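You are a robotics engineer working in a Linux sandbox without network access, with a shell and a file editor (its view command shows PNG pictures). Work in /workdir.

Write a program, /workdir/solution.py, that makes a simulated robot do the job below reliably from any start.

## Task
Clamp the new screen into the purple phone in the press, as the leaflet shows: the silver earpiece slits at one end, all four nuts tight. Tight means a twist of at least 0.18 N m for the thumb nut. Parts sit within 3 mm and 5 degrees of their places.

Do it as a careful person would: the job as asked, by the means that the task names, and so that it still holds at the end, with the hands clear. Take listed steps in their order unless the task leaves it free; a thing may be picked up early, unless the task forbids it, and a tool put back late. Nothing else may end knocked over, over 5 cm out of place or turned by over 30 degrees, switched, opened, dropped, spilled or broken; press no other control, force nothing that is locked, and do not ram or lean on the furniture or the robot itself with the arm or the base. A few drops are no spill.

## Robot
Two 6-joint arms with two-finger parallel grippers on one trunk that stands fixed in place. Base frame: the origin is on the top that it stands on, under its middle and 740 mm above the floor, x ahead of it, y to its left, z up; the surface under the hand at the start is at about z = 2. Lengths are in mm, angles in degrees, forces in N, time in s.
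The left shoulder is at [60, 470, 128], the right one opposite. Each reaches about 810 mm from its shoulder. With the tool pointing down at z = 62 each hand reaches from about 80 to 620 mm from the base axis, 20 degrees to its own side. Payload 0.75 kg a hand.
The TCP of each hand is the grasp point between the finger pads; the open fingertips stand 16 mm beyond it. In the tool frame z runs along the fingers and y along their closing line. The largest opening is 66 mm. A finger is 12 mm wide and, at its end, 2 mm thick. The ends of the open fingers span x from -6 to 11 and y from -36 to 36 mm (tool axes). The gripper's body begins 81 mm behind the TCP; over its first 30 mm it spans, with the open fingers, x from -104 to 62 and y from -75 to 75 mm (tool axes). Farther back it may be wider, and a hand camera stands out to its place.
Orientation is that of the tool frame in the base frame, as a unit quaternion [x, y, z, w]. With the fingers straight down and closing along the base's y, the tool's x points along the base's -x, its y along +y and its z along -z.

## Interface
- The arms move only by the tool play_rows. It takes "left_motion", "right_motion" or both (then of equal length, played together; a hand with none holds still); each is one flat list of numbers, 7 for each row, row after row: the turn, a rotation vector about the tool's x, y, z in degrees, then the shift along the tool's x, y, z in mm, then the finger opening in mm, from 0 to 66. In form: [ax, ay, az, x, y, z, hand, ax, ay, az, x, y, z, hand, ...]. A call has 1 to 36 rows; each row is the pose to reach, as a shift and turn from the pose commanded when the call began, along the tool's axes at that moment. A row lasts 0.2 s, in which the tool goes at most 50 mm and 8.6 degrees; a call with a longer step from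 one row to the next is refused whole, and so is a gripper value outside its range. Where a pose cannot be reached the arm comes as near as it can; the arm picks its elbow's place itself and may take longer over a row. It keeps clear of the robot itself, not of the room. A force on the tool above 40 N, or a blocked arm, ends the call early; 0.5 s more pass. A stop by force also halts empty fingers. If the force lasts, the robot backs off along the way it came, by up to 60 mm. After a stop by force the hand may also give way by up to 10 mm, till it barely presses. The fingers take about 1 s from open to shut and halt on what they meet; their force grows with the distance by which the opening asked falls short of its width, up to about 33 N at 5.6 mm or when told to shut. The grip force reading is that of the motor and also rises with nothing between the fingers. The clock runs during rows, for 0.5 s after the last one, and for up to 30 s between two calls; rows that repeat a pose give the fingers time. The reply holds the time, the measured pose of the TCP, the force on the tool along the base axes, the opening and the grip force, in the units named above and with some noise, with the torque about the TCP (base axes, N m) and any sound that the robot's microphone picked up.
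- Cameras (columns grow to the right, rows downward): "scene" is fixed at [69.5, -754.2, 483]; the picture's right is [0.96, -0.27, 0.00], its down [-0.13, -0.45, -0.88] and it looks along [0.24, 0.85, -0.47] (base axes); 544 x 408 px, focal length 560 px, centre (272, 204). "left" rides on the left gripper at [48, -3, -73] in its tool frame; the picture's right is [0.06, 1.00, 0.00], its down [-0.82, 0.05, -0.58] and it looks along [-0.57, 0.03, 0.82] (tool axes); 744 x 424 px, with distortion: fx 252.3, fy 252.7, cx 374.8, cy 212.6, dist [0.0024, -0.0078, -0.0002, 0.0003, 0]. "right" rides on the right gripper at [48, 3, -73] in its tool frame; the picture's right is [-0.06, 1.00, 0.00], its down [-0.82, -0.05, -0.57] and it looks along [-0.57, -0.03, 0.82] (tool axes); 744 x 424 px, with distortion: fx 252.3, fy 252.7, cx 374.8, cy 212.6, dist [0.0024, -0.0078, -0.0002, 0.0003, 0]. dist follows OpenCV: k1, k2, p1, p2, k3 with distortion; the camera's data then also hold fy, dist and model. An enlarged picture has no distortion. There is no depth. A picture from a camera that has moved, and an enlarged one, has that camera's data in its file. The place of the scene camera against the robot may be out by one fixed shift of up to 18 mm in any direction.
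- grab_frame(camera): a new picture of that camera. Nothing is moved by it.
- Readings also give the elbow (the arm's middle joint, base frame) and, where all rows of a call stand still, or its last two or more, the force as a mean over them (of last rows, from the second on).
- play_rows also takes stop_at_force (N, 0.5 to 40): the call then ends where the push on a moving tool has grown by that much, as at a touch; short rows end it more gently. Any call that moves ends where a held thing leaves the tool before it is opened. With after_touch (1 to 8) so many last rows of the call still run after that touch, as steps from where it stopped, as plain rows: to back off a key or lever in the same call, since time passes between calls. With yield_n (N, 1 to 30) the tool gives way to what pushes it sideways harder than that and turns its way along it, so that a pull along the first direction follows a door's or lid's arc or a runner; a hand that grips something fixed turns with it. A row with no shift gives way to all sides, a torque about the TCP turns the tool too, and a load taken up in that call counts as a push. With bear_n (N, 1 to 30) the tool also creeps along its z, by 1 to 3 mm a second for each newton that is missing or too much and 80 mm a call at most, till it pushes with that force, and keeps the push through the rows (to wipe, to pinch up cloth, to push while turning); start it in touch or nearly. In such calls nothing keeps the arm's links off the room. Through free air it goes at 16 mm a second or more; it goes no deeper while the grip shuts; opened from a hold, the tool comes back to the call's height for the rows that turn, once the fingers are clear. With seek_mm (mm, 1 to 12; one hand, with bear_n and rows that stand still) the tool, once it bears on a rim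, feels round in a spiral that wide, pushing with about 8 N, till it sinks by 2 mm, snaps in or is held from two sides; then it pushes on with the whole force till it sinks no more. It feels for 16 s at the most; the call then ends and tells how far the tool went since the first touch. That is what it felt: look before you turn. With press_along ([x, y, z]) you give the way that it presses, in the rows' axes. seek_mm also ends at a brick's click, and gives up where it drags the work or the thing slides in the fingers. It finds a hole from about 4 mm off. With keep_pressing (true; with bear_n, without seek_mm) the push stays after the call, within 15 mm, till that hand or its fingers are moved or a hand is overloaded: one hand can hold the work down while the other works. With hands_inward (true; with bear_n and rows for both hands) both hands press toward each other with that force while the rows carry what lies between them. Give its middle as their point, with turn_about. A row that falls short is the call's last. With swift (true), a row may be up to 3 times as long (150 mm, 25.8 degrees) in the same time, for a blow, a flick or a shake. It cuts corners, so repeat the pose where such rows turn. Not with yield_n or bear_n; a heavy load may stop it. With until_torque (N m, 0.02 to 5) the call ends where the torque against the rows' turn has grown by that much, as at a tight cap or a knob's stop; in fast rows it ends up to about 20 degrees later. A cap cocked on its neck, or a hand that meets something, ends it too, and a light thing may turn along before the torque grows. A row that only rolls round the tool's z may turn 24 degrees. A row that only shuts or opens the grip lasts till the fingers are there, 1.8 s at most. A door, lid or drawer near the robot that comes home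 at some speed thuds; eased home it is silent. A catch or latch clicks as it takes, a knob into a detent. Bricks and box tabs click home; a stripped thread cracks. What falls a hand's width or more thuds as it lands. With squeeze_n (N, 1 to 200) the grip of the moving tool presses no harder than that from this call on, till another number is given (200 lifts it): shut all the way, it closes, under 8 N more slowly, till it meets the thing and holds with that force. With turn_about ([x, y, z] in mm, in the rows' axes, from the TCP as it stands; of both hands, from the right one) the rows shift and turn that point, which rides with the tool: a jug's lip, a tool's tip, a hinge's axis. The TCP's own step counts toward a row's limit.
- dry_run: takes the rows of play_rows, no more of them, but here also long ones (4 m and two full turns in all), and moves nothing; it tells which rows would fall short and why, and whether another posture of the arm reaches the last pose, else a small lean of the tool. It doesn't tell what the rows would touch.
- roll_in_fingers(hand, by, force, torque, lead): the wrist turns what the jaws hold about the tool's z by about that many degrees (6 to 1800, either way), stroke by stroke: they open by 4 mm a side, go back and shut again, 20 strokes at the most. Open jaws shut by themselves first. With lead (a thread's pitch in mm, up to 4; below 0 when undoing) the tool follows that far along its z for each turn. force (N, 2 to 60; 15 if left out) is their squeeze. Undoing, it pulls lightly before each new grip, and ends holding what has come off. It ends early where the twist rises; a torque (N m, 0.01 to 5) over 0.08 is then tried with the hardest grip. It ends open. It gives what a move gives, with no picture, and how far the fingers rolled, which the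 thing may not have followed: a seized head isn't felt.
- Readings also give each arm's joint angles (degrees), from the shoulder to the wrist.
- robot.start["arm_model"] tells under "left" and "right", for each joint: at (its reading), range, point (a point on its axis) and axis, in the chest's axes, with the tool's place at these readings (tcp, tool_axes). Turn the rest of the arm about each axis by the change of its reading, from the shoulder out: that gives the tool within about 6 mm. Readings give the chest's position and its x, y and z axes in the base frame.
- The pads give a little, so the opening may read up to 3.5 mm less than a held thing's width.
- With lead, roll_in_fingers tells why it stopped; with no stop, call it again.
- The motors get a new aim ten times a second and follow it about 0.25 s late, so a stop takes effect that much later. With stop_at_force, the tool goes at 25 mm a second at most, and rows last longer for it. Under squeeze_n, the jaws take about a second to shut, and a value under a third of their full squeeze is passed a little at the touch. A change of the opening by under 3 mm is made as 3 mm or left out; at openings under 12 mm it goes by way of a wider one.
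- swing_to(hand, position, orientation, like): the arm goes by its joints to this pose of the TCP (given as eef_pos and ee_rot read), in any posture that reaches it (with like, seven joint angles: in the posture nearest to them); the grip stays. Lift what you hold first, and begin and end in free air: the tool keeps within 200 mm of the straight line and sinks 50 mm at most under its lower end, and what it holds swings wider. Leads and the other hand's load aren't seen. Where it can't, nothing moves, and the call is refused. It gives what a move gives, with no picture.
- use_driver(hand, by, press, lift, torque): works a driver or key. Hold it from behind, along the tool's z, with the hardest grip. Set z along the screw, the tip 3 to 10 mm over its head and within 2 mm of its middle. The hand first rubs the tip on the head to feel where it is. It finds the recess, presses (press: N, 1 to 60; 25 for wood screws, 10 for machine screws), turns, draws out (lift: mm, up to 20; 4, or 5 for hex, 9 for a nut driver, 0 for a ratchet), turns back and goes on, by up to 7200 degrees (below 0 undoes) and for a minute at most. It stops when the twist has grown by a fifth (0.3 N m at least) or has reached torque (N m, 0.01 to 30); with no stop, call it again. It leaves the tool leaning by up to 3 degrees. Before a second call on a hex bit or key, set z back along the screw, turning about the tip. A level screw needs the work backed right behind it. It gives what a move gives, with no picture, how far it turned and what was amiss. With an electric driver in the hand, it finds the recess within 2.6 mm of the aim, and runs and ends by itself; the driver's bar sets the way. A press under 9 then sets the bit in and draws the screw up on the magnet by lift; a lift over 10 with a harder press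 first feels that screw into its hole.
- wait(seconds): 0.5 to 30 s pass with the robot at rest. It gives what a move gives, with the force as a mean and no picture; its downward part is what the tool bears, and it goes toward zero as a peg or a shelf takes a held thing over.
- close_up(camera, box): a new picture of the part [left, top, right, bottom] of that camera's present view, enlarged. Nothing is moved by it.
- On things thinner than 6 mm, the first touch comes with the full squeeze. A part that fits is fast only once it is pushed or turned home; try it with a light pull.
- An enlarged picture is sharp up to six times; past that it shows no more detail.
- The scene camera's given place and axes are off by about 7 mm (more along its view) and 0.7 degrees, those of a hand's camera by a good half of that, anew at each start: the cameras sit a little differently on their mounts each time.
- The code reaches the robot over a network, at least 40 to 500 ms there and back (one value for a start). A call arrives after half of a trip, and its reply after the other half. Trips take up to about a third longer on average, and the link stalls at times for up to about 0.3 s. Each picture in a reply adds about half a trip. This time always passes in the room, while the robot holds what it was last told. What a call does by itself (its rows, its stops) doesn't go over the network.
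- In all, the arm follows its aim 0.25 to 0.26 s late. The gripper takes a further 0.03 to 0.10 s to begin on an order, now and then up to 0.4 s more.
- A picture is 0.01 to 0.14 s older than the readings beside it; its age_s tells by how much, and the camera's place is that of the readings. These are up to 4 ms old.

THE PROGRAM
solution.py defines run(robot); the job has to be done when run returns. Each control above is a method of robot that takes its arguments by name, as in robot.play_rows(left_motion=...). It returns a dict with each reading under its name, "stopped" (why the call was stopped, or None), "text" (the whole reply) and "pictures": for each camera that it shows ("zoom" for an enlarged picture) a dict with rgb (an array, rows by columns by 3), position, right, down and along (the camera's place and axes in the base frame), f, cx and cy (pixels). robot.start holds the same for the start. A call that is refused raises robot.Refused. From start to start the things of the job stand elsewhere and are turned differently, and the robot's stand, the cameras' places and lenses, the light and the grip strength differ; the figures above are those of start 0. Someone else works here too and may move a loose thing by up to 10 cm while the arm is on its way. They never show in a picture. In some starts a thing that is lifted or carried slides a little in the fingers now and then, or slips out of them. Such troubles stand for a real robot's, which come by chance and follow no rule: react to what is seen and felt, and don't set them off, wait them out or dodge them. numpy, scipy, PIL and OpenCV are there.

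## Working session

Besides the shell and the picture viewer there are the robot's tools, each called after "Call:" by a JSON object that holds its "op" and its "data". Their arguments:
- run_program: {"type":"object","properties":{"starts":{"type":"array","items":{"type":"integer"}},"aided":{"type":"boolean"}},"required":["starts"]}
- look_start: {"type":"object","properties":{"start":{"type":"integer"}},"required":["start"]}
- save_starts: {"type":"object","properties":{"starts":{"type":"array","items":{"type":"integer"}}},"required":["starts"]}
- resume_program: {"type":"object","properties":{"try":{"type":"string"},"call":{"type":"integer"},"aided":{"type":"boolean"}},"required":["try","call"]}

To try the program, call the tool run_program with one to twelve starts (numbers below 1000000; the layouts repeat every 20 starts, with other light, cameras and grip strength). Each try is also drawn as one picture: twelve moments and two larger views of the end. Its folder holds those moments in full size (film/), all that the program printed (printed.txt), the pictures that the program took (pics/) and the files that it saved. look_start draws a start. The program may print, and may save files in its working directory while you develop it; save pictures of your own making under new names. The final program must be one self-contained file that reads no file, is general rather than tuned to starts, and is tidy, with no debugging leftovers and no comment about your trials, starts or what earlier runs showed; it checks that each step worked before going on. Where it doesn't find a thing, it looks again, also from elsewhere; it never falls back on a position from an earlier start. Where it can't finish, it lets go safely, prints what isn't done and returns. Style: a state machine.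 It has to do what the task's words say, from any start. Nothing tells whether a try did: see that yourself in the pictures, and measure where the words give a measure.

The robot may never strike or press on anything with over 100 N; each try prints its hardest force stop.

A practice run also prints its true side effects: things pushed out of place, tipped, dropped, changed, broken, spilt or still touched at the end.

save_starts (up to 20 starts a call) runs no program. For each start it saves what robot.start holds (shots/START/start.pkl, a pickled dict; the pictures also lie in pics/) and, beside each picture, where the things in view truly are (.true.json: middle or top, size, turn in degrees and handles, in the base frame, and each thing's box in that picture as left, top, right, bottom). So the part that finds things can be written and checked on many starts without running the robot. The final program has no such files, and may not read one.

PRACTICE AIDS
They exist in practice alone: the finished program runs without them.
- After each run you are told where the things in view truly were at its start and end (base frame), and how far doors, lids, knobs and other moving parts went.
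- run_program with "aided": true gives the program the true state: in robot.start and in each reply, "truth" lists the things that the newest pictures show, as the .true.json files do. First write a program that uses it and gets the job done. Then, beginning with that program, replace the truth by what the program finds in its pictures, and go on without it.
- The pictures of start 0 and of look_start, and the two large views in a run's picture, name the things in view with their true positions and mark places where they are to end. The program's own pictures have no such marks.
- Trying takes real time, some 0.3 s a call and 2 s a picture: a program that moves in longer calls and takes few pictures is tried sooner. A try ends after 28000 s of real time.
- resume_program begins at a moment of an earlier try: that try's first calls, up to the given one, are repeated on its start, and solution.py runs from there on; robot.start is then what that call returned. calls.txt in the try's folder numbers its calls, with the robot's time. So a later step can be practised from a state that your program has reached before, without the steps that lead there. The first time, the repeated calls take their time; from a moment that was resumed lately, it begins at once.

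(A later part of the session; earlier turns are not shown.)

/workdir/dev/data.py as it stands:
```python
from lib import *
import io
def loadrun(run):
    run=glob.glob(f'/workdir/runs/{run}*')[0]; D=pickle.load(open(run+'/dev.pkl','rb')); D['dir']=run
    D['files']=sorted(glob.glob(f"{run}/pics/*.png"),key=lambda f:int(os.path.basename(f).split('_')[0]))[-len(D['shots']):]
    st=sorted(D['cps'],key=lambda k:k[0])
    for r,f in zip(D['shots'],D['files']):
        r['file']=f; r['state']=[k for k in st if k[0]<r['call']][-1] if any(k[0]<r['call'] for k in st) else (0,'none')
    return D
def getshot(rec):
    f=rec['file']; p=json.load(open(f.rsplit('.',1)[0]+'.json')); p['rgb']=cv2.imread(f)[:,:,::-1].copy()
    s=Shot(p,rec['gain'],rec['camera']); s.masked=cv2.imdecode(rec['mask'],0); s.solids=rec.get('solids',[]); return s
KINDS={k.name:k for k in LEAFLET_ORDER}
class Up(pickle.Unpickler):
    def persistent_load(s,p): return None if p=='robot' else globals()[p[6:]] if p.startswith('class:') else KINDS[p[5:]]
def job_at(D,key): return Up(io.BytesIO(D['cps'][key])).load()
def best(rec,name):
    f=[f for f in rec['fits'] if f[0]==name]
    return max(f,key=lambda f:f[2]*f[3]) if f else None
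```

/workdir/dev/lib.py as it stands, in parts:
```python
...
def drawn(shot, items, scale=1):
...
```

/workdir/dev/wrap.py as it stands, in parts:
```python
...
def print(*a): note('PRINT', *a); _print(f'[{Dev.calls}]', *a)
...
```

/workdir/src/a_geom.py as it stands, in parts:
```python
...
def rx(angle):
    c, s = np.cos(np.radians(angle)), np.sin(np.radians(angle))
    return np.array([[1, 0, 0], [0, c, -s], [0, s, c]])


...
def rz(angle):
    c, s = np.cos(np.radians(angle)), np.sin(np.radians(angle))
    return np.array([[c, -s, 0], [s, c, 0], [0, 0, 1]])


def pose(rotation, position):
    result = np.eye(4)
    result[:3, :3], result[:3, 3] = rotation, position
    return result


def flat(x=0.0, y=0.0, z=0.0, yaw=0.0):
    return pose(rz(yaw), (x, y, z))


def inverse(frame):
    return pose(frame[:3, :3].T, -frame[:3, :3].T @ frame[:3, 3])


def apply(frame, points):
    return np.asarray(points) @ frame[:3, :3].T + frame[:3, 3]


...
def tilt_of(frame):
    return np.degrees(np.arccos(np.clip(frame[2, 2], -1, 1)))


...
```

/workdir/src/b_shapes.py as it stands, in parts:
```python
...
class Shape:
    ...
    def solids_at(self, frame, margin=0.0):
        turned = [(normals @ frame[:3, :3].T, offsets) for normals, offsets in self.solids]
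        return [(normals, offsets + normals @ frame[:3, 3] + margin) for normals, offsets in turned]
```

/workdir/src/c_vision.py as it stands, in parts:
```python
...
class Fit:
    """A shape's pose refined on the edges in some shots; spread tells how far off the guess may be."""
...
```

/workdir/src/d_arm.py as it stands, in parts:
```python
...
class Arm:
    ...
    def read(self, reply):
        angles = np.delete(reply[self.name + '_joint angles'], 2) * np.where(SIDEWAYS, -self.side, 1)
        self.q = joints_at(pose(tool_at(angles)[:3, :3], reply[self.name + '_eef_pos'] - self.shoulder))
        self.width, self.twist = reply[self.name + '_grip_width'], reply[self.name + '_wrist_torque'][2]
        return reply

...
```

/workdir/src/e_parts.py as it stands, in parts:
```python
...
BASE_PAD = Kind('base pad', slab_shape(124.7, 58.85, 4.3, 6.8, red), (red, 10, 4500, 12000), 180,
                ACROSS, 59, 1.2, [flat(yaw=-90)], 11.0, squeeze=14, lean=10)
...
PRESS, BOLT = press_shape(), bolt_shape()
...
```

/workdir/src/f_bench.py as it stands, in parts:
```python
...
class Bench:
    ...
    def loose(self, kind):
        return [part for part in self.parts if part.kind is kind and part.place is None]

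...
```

View /workdir/tmp/a.png

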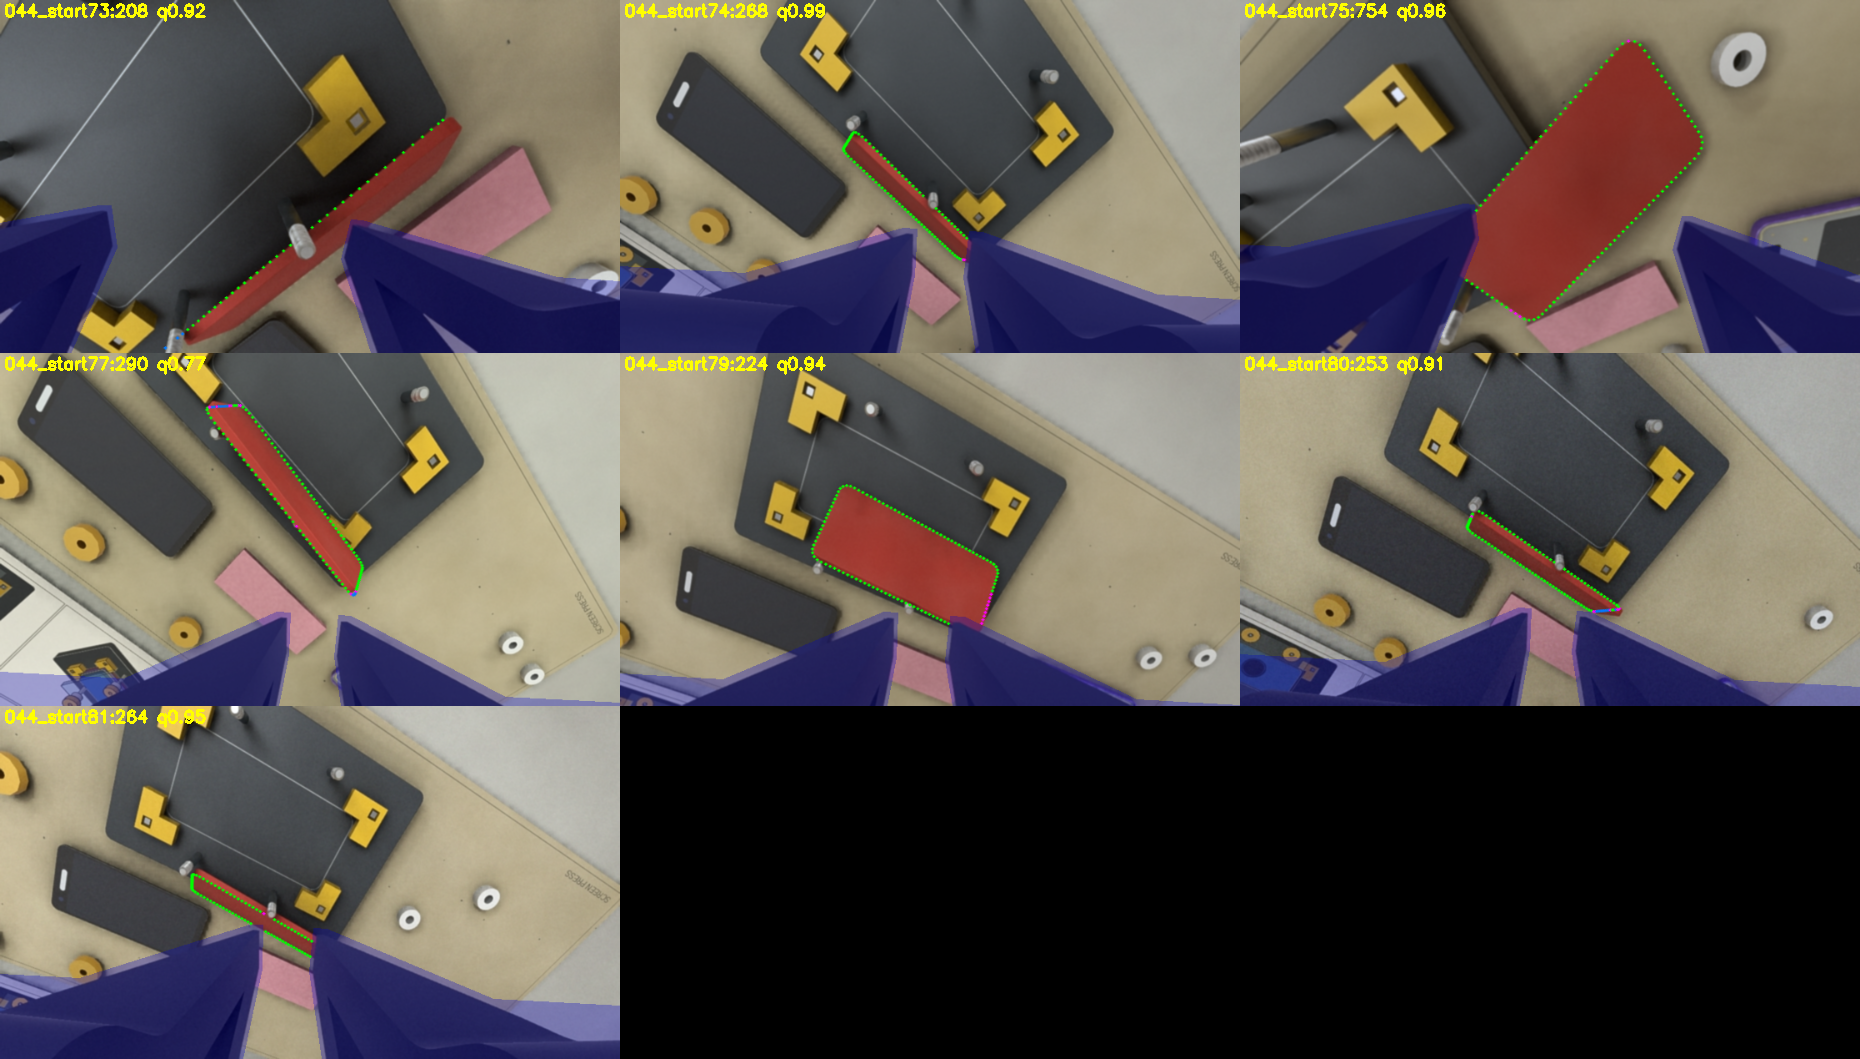

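```bash
cd /workdir/dev; cat ../src/b_shapes.py | sed -n 20,89p; cat > t_steep.py <<'E'
from data import *
# last two-view pair of each run, with truth of the middle relative to the true press
CASES={'044_start73':(68,28,27),'044_start74':(63,33,30),'044_start77':(39,24,55),'044_start79':(22,24,42),'044_start80':(63,31,29),'044_start81':(66,34,28)}
def pairs(D,kind):
    S=D['shots']; out=[]
    for a,b in zip(S,S[1:]):
        if a['state'][1] in('seek','survey') and all(any(f[0]==kind.name for f in r['fits']) for r in (a,b)) and b['call']-a['call']<=3 and np.linalg.norm(a['camera'][:3,3]-b['camera'][:3,3])>60 and not(out and out[-1][1] is a): out.append((a,b))
    return out
if __name__=='__main__':
  for run,truth in CASES.items():
    D=loadrun(run); key=[k for k in sorted(D['cps']) if k[1]=='choose'][-1]; b=job_at(D,key).bench
    P=pairs(D,BASE_PAD); print(run,truth,[(x['call'],y['call']) for x,y in P])
    print(os.popen(f"grep -v 'locate\|   move\|   hover\|sink' {D['dir']}/notes.txt | awk -F'[][ ]' '$2>205' | cut -c1-110 | grep 'approach\|PRINT' | head -8").read())
E
python3 t_steep.py
```

```text
    angles = (np.arange(sides) + 0.5) * 2 * np.pi / sides
    return radius * np.c_[np.cos(angles), np.sin(angles)] + centre


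class Shape:
    """Edge points, each with the normals of its two faces, and convex solids.

    tint, if given, tests the colours just inside and just outside the edges of the top face.
    """

    def __init__(self, middle=(0, 0, 0), tint=None):
        self.middle, self.tint = np.array(middle, float), tint
        self.points, self.tangents, self.faces = np.zeros((0, 3)), np.zeros((0, 3)), np.zeros((0, 2, 3))
        self.line, self.rim_only, self.group = np.zeros(0, bool), np.zeros(0, bool), np.zeros(0, 'U8')
        self.solids = []

    def edge(self, start, end, faces, spacing, group='', line=False, rim_only=False):
        start, end = np.array(start, float), np.array(end, float)
        count = max(1, int(np.linalg.norm(end - start) / spacing))
        shares = (np.arange(count) + 0.5) / count
        self.points = np.r_[self.points, start + shares[:, None] * (end - start)]
        self.tangents = np.r_[self.tangents, [unit(end - start)] * count]
        self.faces = np.r_[self.faces, [faces] * count]
        self.line = np.r_[self.line, [line] * count]
        self.rim_only = np.r_[self.rim_only, [rim_only] * count]
        self.group = np.r_[self.group, [group] * count]
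        return self

    def ring(self, outline, height, spacing, kind='top', group=''):
        """Edges round an outline: a prism's 'top' or 'foot', a 'mark' on it or 'under' it, or a drawn 'line'."""
        for a, b in zip(outline, np.roll(outline, -1, 0)):
            if np.linalg.norm(b - a) > 0.01:
                side = unit(np.array([b[1] - a[1], a[0] - b[0], 0]))
                faces = {'top': (UP, side), 'foot': (-UP, side), 'under': (-UP, -UP)}.get(kind, (UP, UP))
                self.edge((*a, height), (*b, height), faces, spacing, group or kind, line=kind == 'line')
        return self

    def walls(self, outline, bottom, top, spacing, group='wall'):
        """The upright edges of a prism, which count where they are its outline in the picture."""
        sides = np.roll(outline, -1, 0) - outline
        normals = unit(np.c_[sides[:, 1], -sides[:, 0], 0 * sides[:, 0]])
        for corner, faces in zip(outline, zip(np.roll(normals, 1, 0), normals)):
            self.edge((*corner, bottom), (*corner, top), faces, spacing, group, rim_only=True)
        return self

    def solid(self, outline, bottom, top):
        sides = np.roll(outline, -1, 0) - outline
        normals = unit(np.c_[sides[:, 1], -sides[:, 0], 0 * sides[:, 0]])
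        offsets = (normals[:, :2] * outline).sum(1)
        self.solids.append((np.r_[normals, [UP, -UP]], np.r_[offsets, top, -bottom] - 0.05))
        return self

    def prism(self, outline, bottom, top, spacing):
        return self.ring(outline, top, spacing).ring(outline, bottom, spacing, 'foot').solid(outline, bottom, top)

    @property
    def radius(self):
        return np.linalg.norm(self.points - self.middle, axis=1).max()

    def visible_from(self, eye):
        facing = np.einsum('nfk,nk->nf', self.faces, unit(eye - self.points))
        seen = np.where(self.rim_only, facing[:, 0] * facing[:, 1] < 0, facing.max(1) > 0.08)
        seen[seen] = ~hidden(self.points[seen], eye, self.solids)
        return seen

    def solids_at(self, frame, margin=0.0):
        turned = [(normals @ frame[:3, :3].T, offsets) for normals, offsets in self.solids]
        return [(normals, offsets + normals @ frame[:3, 3] + margin) for normals, offsets in turned]


044_start73 (68, 28, 27) [(193, 195)]
[209 341] PRINT Not done: 1 x base pad to place, 1 x phone to place, 1 x screen to place, 1 x top pad to place

044_start74 (63, 33, 30) [(210, 212), (216, 218), (248, 250), (266, 268)]
[206 383] PRINT Looking for the base pad again.
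[269 586] PRINT Not done: 1 x base pad to place, 1 x phone to place, 1 x screen to place, 1 x top pad to place

044_start77 (39, 24, 55) [(201, 203), (224, 226), (230, 232), (250, 252), (256, 258), (288, 290)]
[215 332] PRINT Setback in grasp: the fingers did not close on the base pad
[217 335] STATE approach base pad left place None cost 18.1 lean 47 shift None at [12.4   3.39]
[220 346] PRINT Looking for the base pad again.
[293 547] PRINT Not done: 1 x base pad to place, 1 x phone to place, 1 x screen to place, 1 x top pad to place

044_start79 (22, 24, 42) [(222, 224)]
[209 340] PRINT Setback in bring: INJECTED drop of base pad at [22. 19. 54.]
[215 349] PRINT Setback in bring: INJECTED drop of base pad at [34. 12. 55.]
[218 353] PRINT Looking for the base pad again.
[225 375] PRINT Not done: 1 x base pad to place, 1 x phone to place, 1 x screen to place, 1 x top pad to place

044_start80 (63, 31, 29) [(212, 214), (235, 237), (241, 243), (251, 253)]
[208 369] PRINT Looking for the base pad again.
[214 380] STATE approach base pad right place 0 cost 9.5 lean 10 shift None at [2.95 0.  ]
[227 412] PRINT Setback in bring: INJECTED drop of base pad at [53. 39. 57.]
[230 418] PRINT Looking for the base pad again.
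[254 498] PRINT Not done: 1 x base pad to place, 1 x phone to place, 1 x screen to place, 1 x top pad to place

044_start81 (66, 34, 28) [(205, 207), (211, 213), (256, 258), (262, 264)]
[213 350] STATE approach base pad left place None cost 30.1 lean 66 shift [-18.    -0.18] at [ 20.16 -28.14]
[230 385] STATE approach base pad left place None cost 28.2 lean 69 shift [-17.97   1.12] at [-37.23 -28.35]
[252 415] PRINT Looking for the base pad again.
[265 462] PRINT Not done: 1 x base pad to place, 1 x phone to place, 1 x screen to place, 1 x top pad to place
/workdir/dev/t_steep.py:13: SyntaxWarning: invalid escape sequence '\|'
  print(os.popen(f"grep -v 'locate\|   move\|   hover\|sink' {D['dir']}/notes.txt | awk -F'[][ ]' '$2>205' | cut -c1-110 | grep 'approach\|PRINT' | head -8").read())
/workdir/dev/t_steep.py:13: SyntaxWarning: invalid escape sequence '\|'
  print(os.popen(f"grep -v 'locate\|   move\|   hover\|sink' {D['dir']}/notes.txt | awk -F'[][ ]' '$2>205' | cut -c1-110 | grep 'approach\|PRINT' | head -8").read())
```

```bash
cd /workdir/dev; cat > t_steep.py <<'E'
from data import *
CASES={'044_start73':(68,28,27),'044_start74':(63,33,30),'044_start77':(39,24,55),'044_start79':(22,24,42),'044_start80':(63,31,29),'044_start81':(66,34,28)}
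def pairs(D,kind):
    S=D['shots']; out=[]
    for a,b in zip(S,S[1:]):
        if a['state'][1] in('seek','survey') and all(any(f[0]==kind.name for f in r['fits']) for r in (a,b)) and b['call']-a['call']<=3 and np.linalg.norm(a['camera'][:3,3]-b['camera'][:3,3])>60 and not(out and out[-1][1] is a): out.append((a,b))
    return out
if __name__=='__main__':
  ims=[]; k=BASE_PAD
  for run,truth in CASES.items():
    D=loadrun(run); key=[k for k in sorted(D['cps']) if k[1]=='choose'][-1]; b=job_at(D,key).bench
    recs=pairs(D,k)[-1]; shots=[getshot(r) for r in recs]
    for s in shots: s.solids=PRESS.solids_at(b.press)
    mid=apply(b.press,(truth[0],truth[1],truth[2]-18)); fits=[]
    for roll in range(-90,91,10):
        F=pose(rz(-90)@rx(roll),mid)@flat(z=-k.height/2)
        fits.append(Fit(shots,k.shape,F,(10,10,10,6,6,6),reaches=(16,12,8,4,2)))
    fits.sort(key=lambda f:-f.merit)
    print(run,truth,[( (apply(inverse(b.press)@f.frame,(0,0,2.15))+(0,0,18)).round(),round(tilt_of(f.frame)),f.count,round(f.quality,2)) for f in fits[:3]])
    for p in b.loose(k):
        f=Fit(shots,k.shape,p.frame,(.01,)*6,reaches=(2,)); print('   had',(apply(inverse(b.press)@f.frame,(0,0,2.15))+(0,0,18)).round(),round(tilt_of(f.frame)),f.count,round(f.quality,2))
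    for s in shots: ims.append(cv2.resize(drawn(s,[(k.shape,fits[0].frame)]),(496,283)))
  cv2.imwrite('/workdir/tmp/a.png',np.vstack([np.hstack(ims[k:k+4]) for k in range(0,len(ims),4)])[:,:,::-1])
E
python3 t_steep.py
```

```text
044_start73 (68, 28, 27) [(array([64., 28., 29.]), 65, 177, 0.94), (array([62., 27., 28.]), 61, 167, 0.91), (array([62., 27., 28.]), 61, 167, 0.91)]
   had [55. 22. 30.] 66 25 0.15
044_start74 (63, 33, 30) [(array([63., 34., 23.]), 66, 174, 0.98), (array([60., 34., 24.]), 61, 171, 0.99), (array([60., 34., 25.]), 61, 170, 0.99)]
   had [60. 34. 22.] 61 171 0.99
044_start77 (39, 24, 55) [(array([41., 24., 58.]), 80, 178, 0.76), (array([41., 24., 58.]), 80, 178, 0.76), (array([42., 26., 55.]), 80, 178, 0.76)]
044_start79 (22, 24, 42) [(array([22., 24., 42.]), 50, 208, 0.98), (array([23., 23., 41.]), 45, 202, 0.94), (array([23., 23., 41.]), 45, 202, 0.94)]
   had [23. 23. 41.] 45 202 0.94
044_start80 (63, 31, 29) [(array([64., 31., 24.]), 65, 203, 0.95), (array([63., 31., 21.]), 60, 190, 0.92), (array([63., 31., 21.]), 60, 190, 0.91)]
   had [63. 31. 21.] 60 189 0.91
044_start81 (66, 34, 28) [(array([63., 33., 28.]), 53, 180, 0.92), (array([63., 33., 28.]), 53, 180, 0.92), (array([63., 33., 28.]), 53, 180, 0.92)]
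   had [65. 34. 29.] 58 191 0.95
```

View /workdir/tmp/a.png

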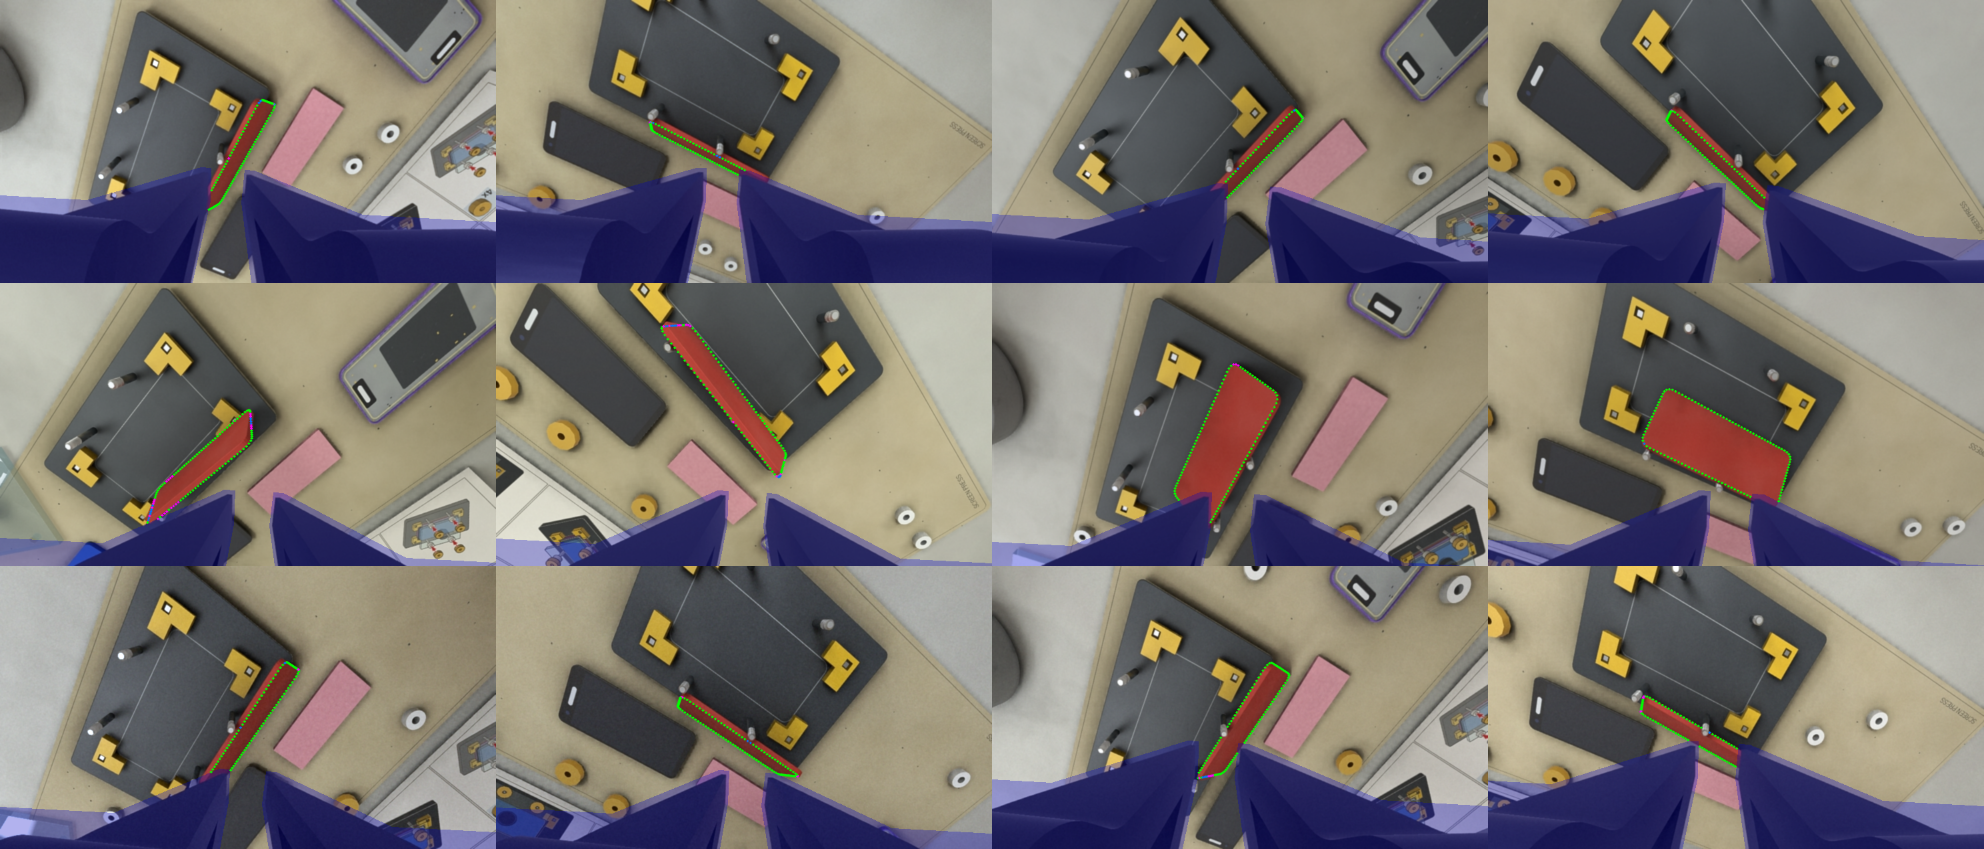

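```bash
cd /workdir; wc -l src/*.py; cat src/g_plan.py
```

```text
   99 src/a_geom.py
   89 src/b_shapes.py
  194 src/c_vision.py
  308 src/d_arm.py
  267 src/e_parts.py
  250 src/f_bench.py
  178 src/g_plan.py
  486 src/h_job.py
 1871 total
# ---------------------------------------------------------------------------------------------
# Choosing the next move
# ---------------------------------------------------------------------------------------------

FINGER_ROOM, MOST_LEAN = 12.0, 38.0
LEANS = np.linspace(-MOST_LEAN, MOST_LEAN, 9)


class Carry:
    """One trip of a part: with which arm and grip, and to which place of the press or spot of the table.

    grip is the hand's pose in the part's frame; goal is the part's pose in the press's frame.
    With a shift, the part is not lifted but dragged that far.
    """

    def __init__(self, cost, arm=None, part=None, grip=None, goal=None, place=None, shift=None):
        self.cost, self.arm, self.part, self.grip, self.goal, self.place = cost, arm, part, grip, goal, place
        self.shift, self.tries = shift, 0


def easiest(*carries):
    return min(carries, key=lambda carry: carry.cost, default=Carry(np.inf))


class Planner:
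    """Finds the easiest trip for one part, by way of a free spot where one grip will not do."""

    def __init__(self, bench, part):
        self.bench, self.part, self.kind = bench, part, part.kind
        self.obstacles, self.strains = bench.obstacles(without=part), {}

    def strain(self, arm, hand, rise, gap=WIDEST):
        """How awkward it is to take the pose from so much higher; infinite where it cannot be done."""
        key = (arm.name, rise, gap, *np.round(hand[:3], 2).flat)
        if key not in self.strains:
            self.strains[key] = np.inf
            if tilt_of(hand) > 179 - MOST_LEAN and self.bench.allows(arm, raised(hand, rise)) and self.bench.allows(arm, hand):
                room = clearance(hand, min(self.kind.width + FINGER_ROOM, gap), self.obstacles)
                q = arm.joints_for(raised(hand, rise))
                mishaps = sum(np.linalg.norm(gap_between(hand, other) * (2, 2, 1, 1, 1, 0.3)) < 20
                              for other in self.bench.mishaps)
                if room > 0.5 and q[2] > 26:
                    self.strains[key] = (1.5 * max(5 - room, 0) + 0.3 * max(55 - q[2], 0) + 0.3 * max(q[2] - 140, 0)
                                         + 0.4 * max(abs(q[5]) - 150, 0) + 0.005 * abs(q[5]) + 2 * mishaps ** 2)
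        return self.strains[key]

    def carry(self, start, goals):
        """The easiest trip from a pose to one of the goals, each given as (place or None, pose in the press)."""
        best, press = Carry(np.inf), self.bench.press
        for arm, (grip, oddness) in itertools.product(self.bench.arms, self.kind.grips):
            taking = oddness + self.strain(arm, start @ grip, 15)
            for (place, goal), turn in itertools.product(goals, range(0, 360, self.kind.period)):
                if taking >= best.cost:
                    break
                hand = press @ goal @ flat(yaw=turn) @ grip
                looking_away = (hand[:2, 0] @ (press[:2, 3] - hand[:2, 3])) / 50 * (place is not None)
                cost = taking + self.strain(arm, hand, self.kind.entry + 8) + 2 + looking_away
                if cost < best.cost:
                    best = Carry(cost, arm, self.part, grip, goal @ flat(yaw=turn), place)
        return best

    def free_spots(self):
        """Level spots with room round them, those nearest to both arms first."""
        size, origin = self.kind.shape.radius, self.bench.origin
        low = self.obstacles[self.obstacles[:, 2] < 80, :2]
        spots = []
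        for spot in itertools.product(range(-180, 200, 20), range(-280, 281, 20)):
            inside = min(*(spot - MAT_LOW), *(MAT_HIGH - spot))
            on_press = (np.abs(spot) < (75, 110)).all()
            on_part = any(part.covers(origin + (*spot, 0), self.bench.press, 0) for part in self.bench.parts)
            room = np.linalg.norm(low - origin[:2] - spot, axis=1).min()
            if abs(inside) > size + 3 and room > size + 14 and not on_press and not on_part and origin[0] + spot[0] > 70:
                spots.append(origin + (*spot, 2.0 * (inside > 0)))
        return sorted(spots, key=lambda spot: max(np.linalg.norm(spot - arm.shoulder) for arm in self.bench.arms))

    def places(self):
        return [(place, self.bench.place_for(self.kind, place)) for place in self.bench.open_places(self.kind)]

    def by_way_of_table(self):
        best, tried = Carry(np.inf), 0
        for spot, yaw in itertools.product(self.free_spots(), range(0, self.kind.period, 30)):
            frame = self.kind.turned(flat(*(spot - self.kind.shape.middle * (1, 1, 0))), yaw)
            first = self.carry(self.part.stance, [(None, inverse(self.bench.press) @ frame)])
            if first.cost < best.cost:
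                first.cost += self.carry(frame, self.places()).cost
                best = easiest(best, first)
            tried += np.isfinite(best.cost)
            if tried > 60:
                break
        return best

    def drag(self, shift, top=None):
        """The easiest way to drag the part by a shift, with the fingertips on its middle or on the given point."""
        start, best = self.part.stance, Carry(np.inf)
        top = apply(start, self.kind.shape.middle) if top is None else top
        for arm, yaw in itertools.product(self.bench.arms, range(0, 360, 45)):
            hand = hand_down(top, yaw_of(start) + yaw) @ flat(x=-TIP_ASIDE)
            cost = sum(self.strain(arm, flat(*step) @ hand, 15, 0) for step in (0 * shift, shift))
            best = easiest(best, Carry(cost, arm, self.part, inverse(start) @ hand, shift=shift))
        return best

    def by_toppling(self):
        """The drag that tips a fallen part over toward its underside."""
        points = apply(self.part.frame, self.kind.shape.points)
        return self.drag(-18 * unit(self.part.frame[:2, 2]), points[points[:, 2] > points[:, 2].max() - 2].mean(0))

    def by_dragging(self):
        """The easiest drag that gets the part away from what hinders the fingers."""
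        start, best = self.part.stance, Carry(np.inf)
        heights = apply(inverse(start), self.obstacles)[:, 2]
        beside = self.obstacles[(heights > 2) & (heights < 40) & ~self.kind.spans(start, self.obstacles)]
        for bearing in range(0, 360, 30):
            for distance in (10, 20, 35, 50):
                shift = rz(bearing)[:2, 0] * distance
                if self.kind.spans(flat(*shift) @ start, beside).any():
                    break
                drag, moved = self.drag(shift), flat(*shift) @ start
                taking = min(oddness + self.strain(arm, moved @ grip, 15)
                             for arm in self.bench.arms for grip, oddness in self.kind.grips)
                drag.cost += distance / 10 + min(self.carry(moved, self.places()).cost, taking + 15)
                best = easiest(best, drag)
        return best

    def grips_of_round(self):
        """Grips across a round part that lies on its side or upside down."""
        start, shape = self.part.frame, self.kind.shape
        centre = apply(start, shape.middle - 5 * UP)
        bearing = np.degrees(np.arctan2(start[1, 2], start[0, 2]))
        depth = min(centre[2] - apply(start, shape.points)[:, 2].min() - 4.5, 4.5)
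        return [inverse(start) @ hand_down(centre, bearing + yaw, lean) @ flat(-TIP_ASIDE, 0, depth)
                for yaw in range(0, 360, 30 if tilt_of(start) > 165 else 180) for lean in LEANS]

    def grips_of_leaning(self):
        """Grips across a leaning slab. The hand follows its roll only so far, hinged on its lower edge."""
        slope = self.part.frame[2, 1]
        roll, edge = np.degrees(np.arcsin(slope)), flat(y=-np.sign(slope) * self.kind.width / 2)
        lags = {max(abs(roll) - most, lag) for most in (32, 20) for lag in (0, min(abs(roll), 4))}
        hinges = [edge @ pose(rx(-np.sign(roll) * lag), (0, 1.5 * slope, 0)) @ inverse(edge) for lag in lags]
        return [hinge @ hand_down((x, 0, self.kind.tips), yaw, lean) @ flat(x=-3)
                for hinge in hinges for x in range(-50, 51, 5) for yaw in (0, 180) for lean in range(-60, 61, 15)]

    def by_rolling(self):
        """The trip to a free spot that turns a fallen part farthest back toward upright, by the lean of the hand."""
        best, start, spots = Carry(np.inf), self.part.frame, self.free_spots()[::5]
        grips = self.grips_of_leaning() if self.kind in SLABS else self.grips_of_round()
        for arm, grip in itertools.product(self.bench.arms, grips):
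            taking = start @ grip
            taking = self.strain(arm, taking, 30) - taking[2, 0] + 20 * abs(taking[2, 1]) + 0.05 * abs(grip[0, 3])
            lean = min(LEANS, key=lambda lean: tilt_of(hand_down(UP, 0, lean) @ inverse(grip)))
            for spot, heading in itertools.product(spots, range(0, 360, 45)):
                hand = hand_down(spot + 5 * UP, heading, lean)
                end = hand @ inverse(grip)
                if taking + 0.2 * tilt_of(end) >= best.cost:
                    break
                cost = taking + 0.2 * tilt_of(end) + self.strain(arm, hand, 30) + np.linalg.norm(spot - start[:3, 3]) / 100
                if cost < best.cost:
                    best = Carry(cost, arm, self.part, grip, inverse(self.bench.press) @ self.kind.resting(end[:3, :3], spot))
        return best


def next_carry(bench, kind):
    """The easiest trip that brings some part of a kind nearer to its place, or None. Fallen parts go first."""
    fallen = [Planner(bench, part) for part in bench.loose(kind) if part.fallen]
    upright = [Planner(bench, part) for part in bench.loose(kind) if not part.fallen]
    best, planners = easiest(*map(Planner.by_rolling, fallen)), fallen
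    detours = [(Planner.by_dragging, 20), (Planner.by_toppling, 28)]
    if upright and np.isinf(best.cost):
        trips = [[planner.carry(planner.part.stance, [place]) for place in planner.places()] for planner in upright]
        pairs = linear_sum_assignment([[min(trip.cost, 100) for trip in row] for row in trips])
        best = easiest(*(trips[row][column] for row, column in zip(*pairs)))
        planners, detours = upright, [(Planner.by_way_of_table, 4), (Planner.by_dragging, 16)]
        detours += [(Planner.by_rolling, 12)] * (kind in SLABS)
    for (way_round, extra), planner in itertools.product(detours, planners):
        if best.cost > extra + 8:
            detour = way_round(planner)
            detour.cost += extra
            best = easiest(best, detour)
    return best if np.isfinite(best.cost) else None
```

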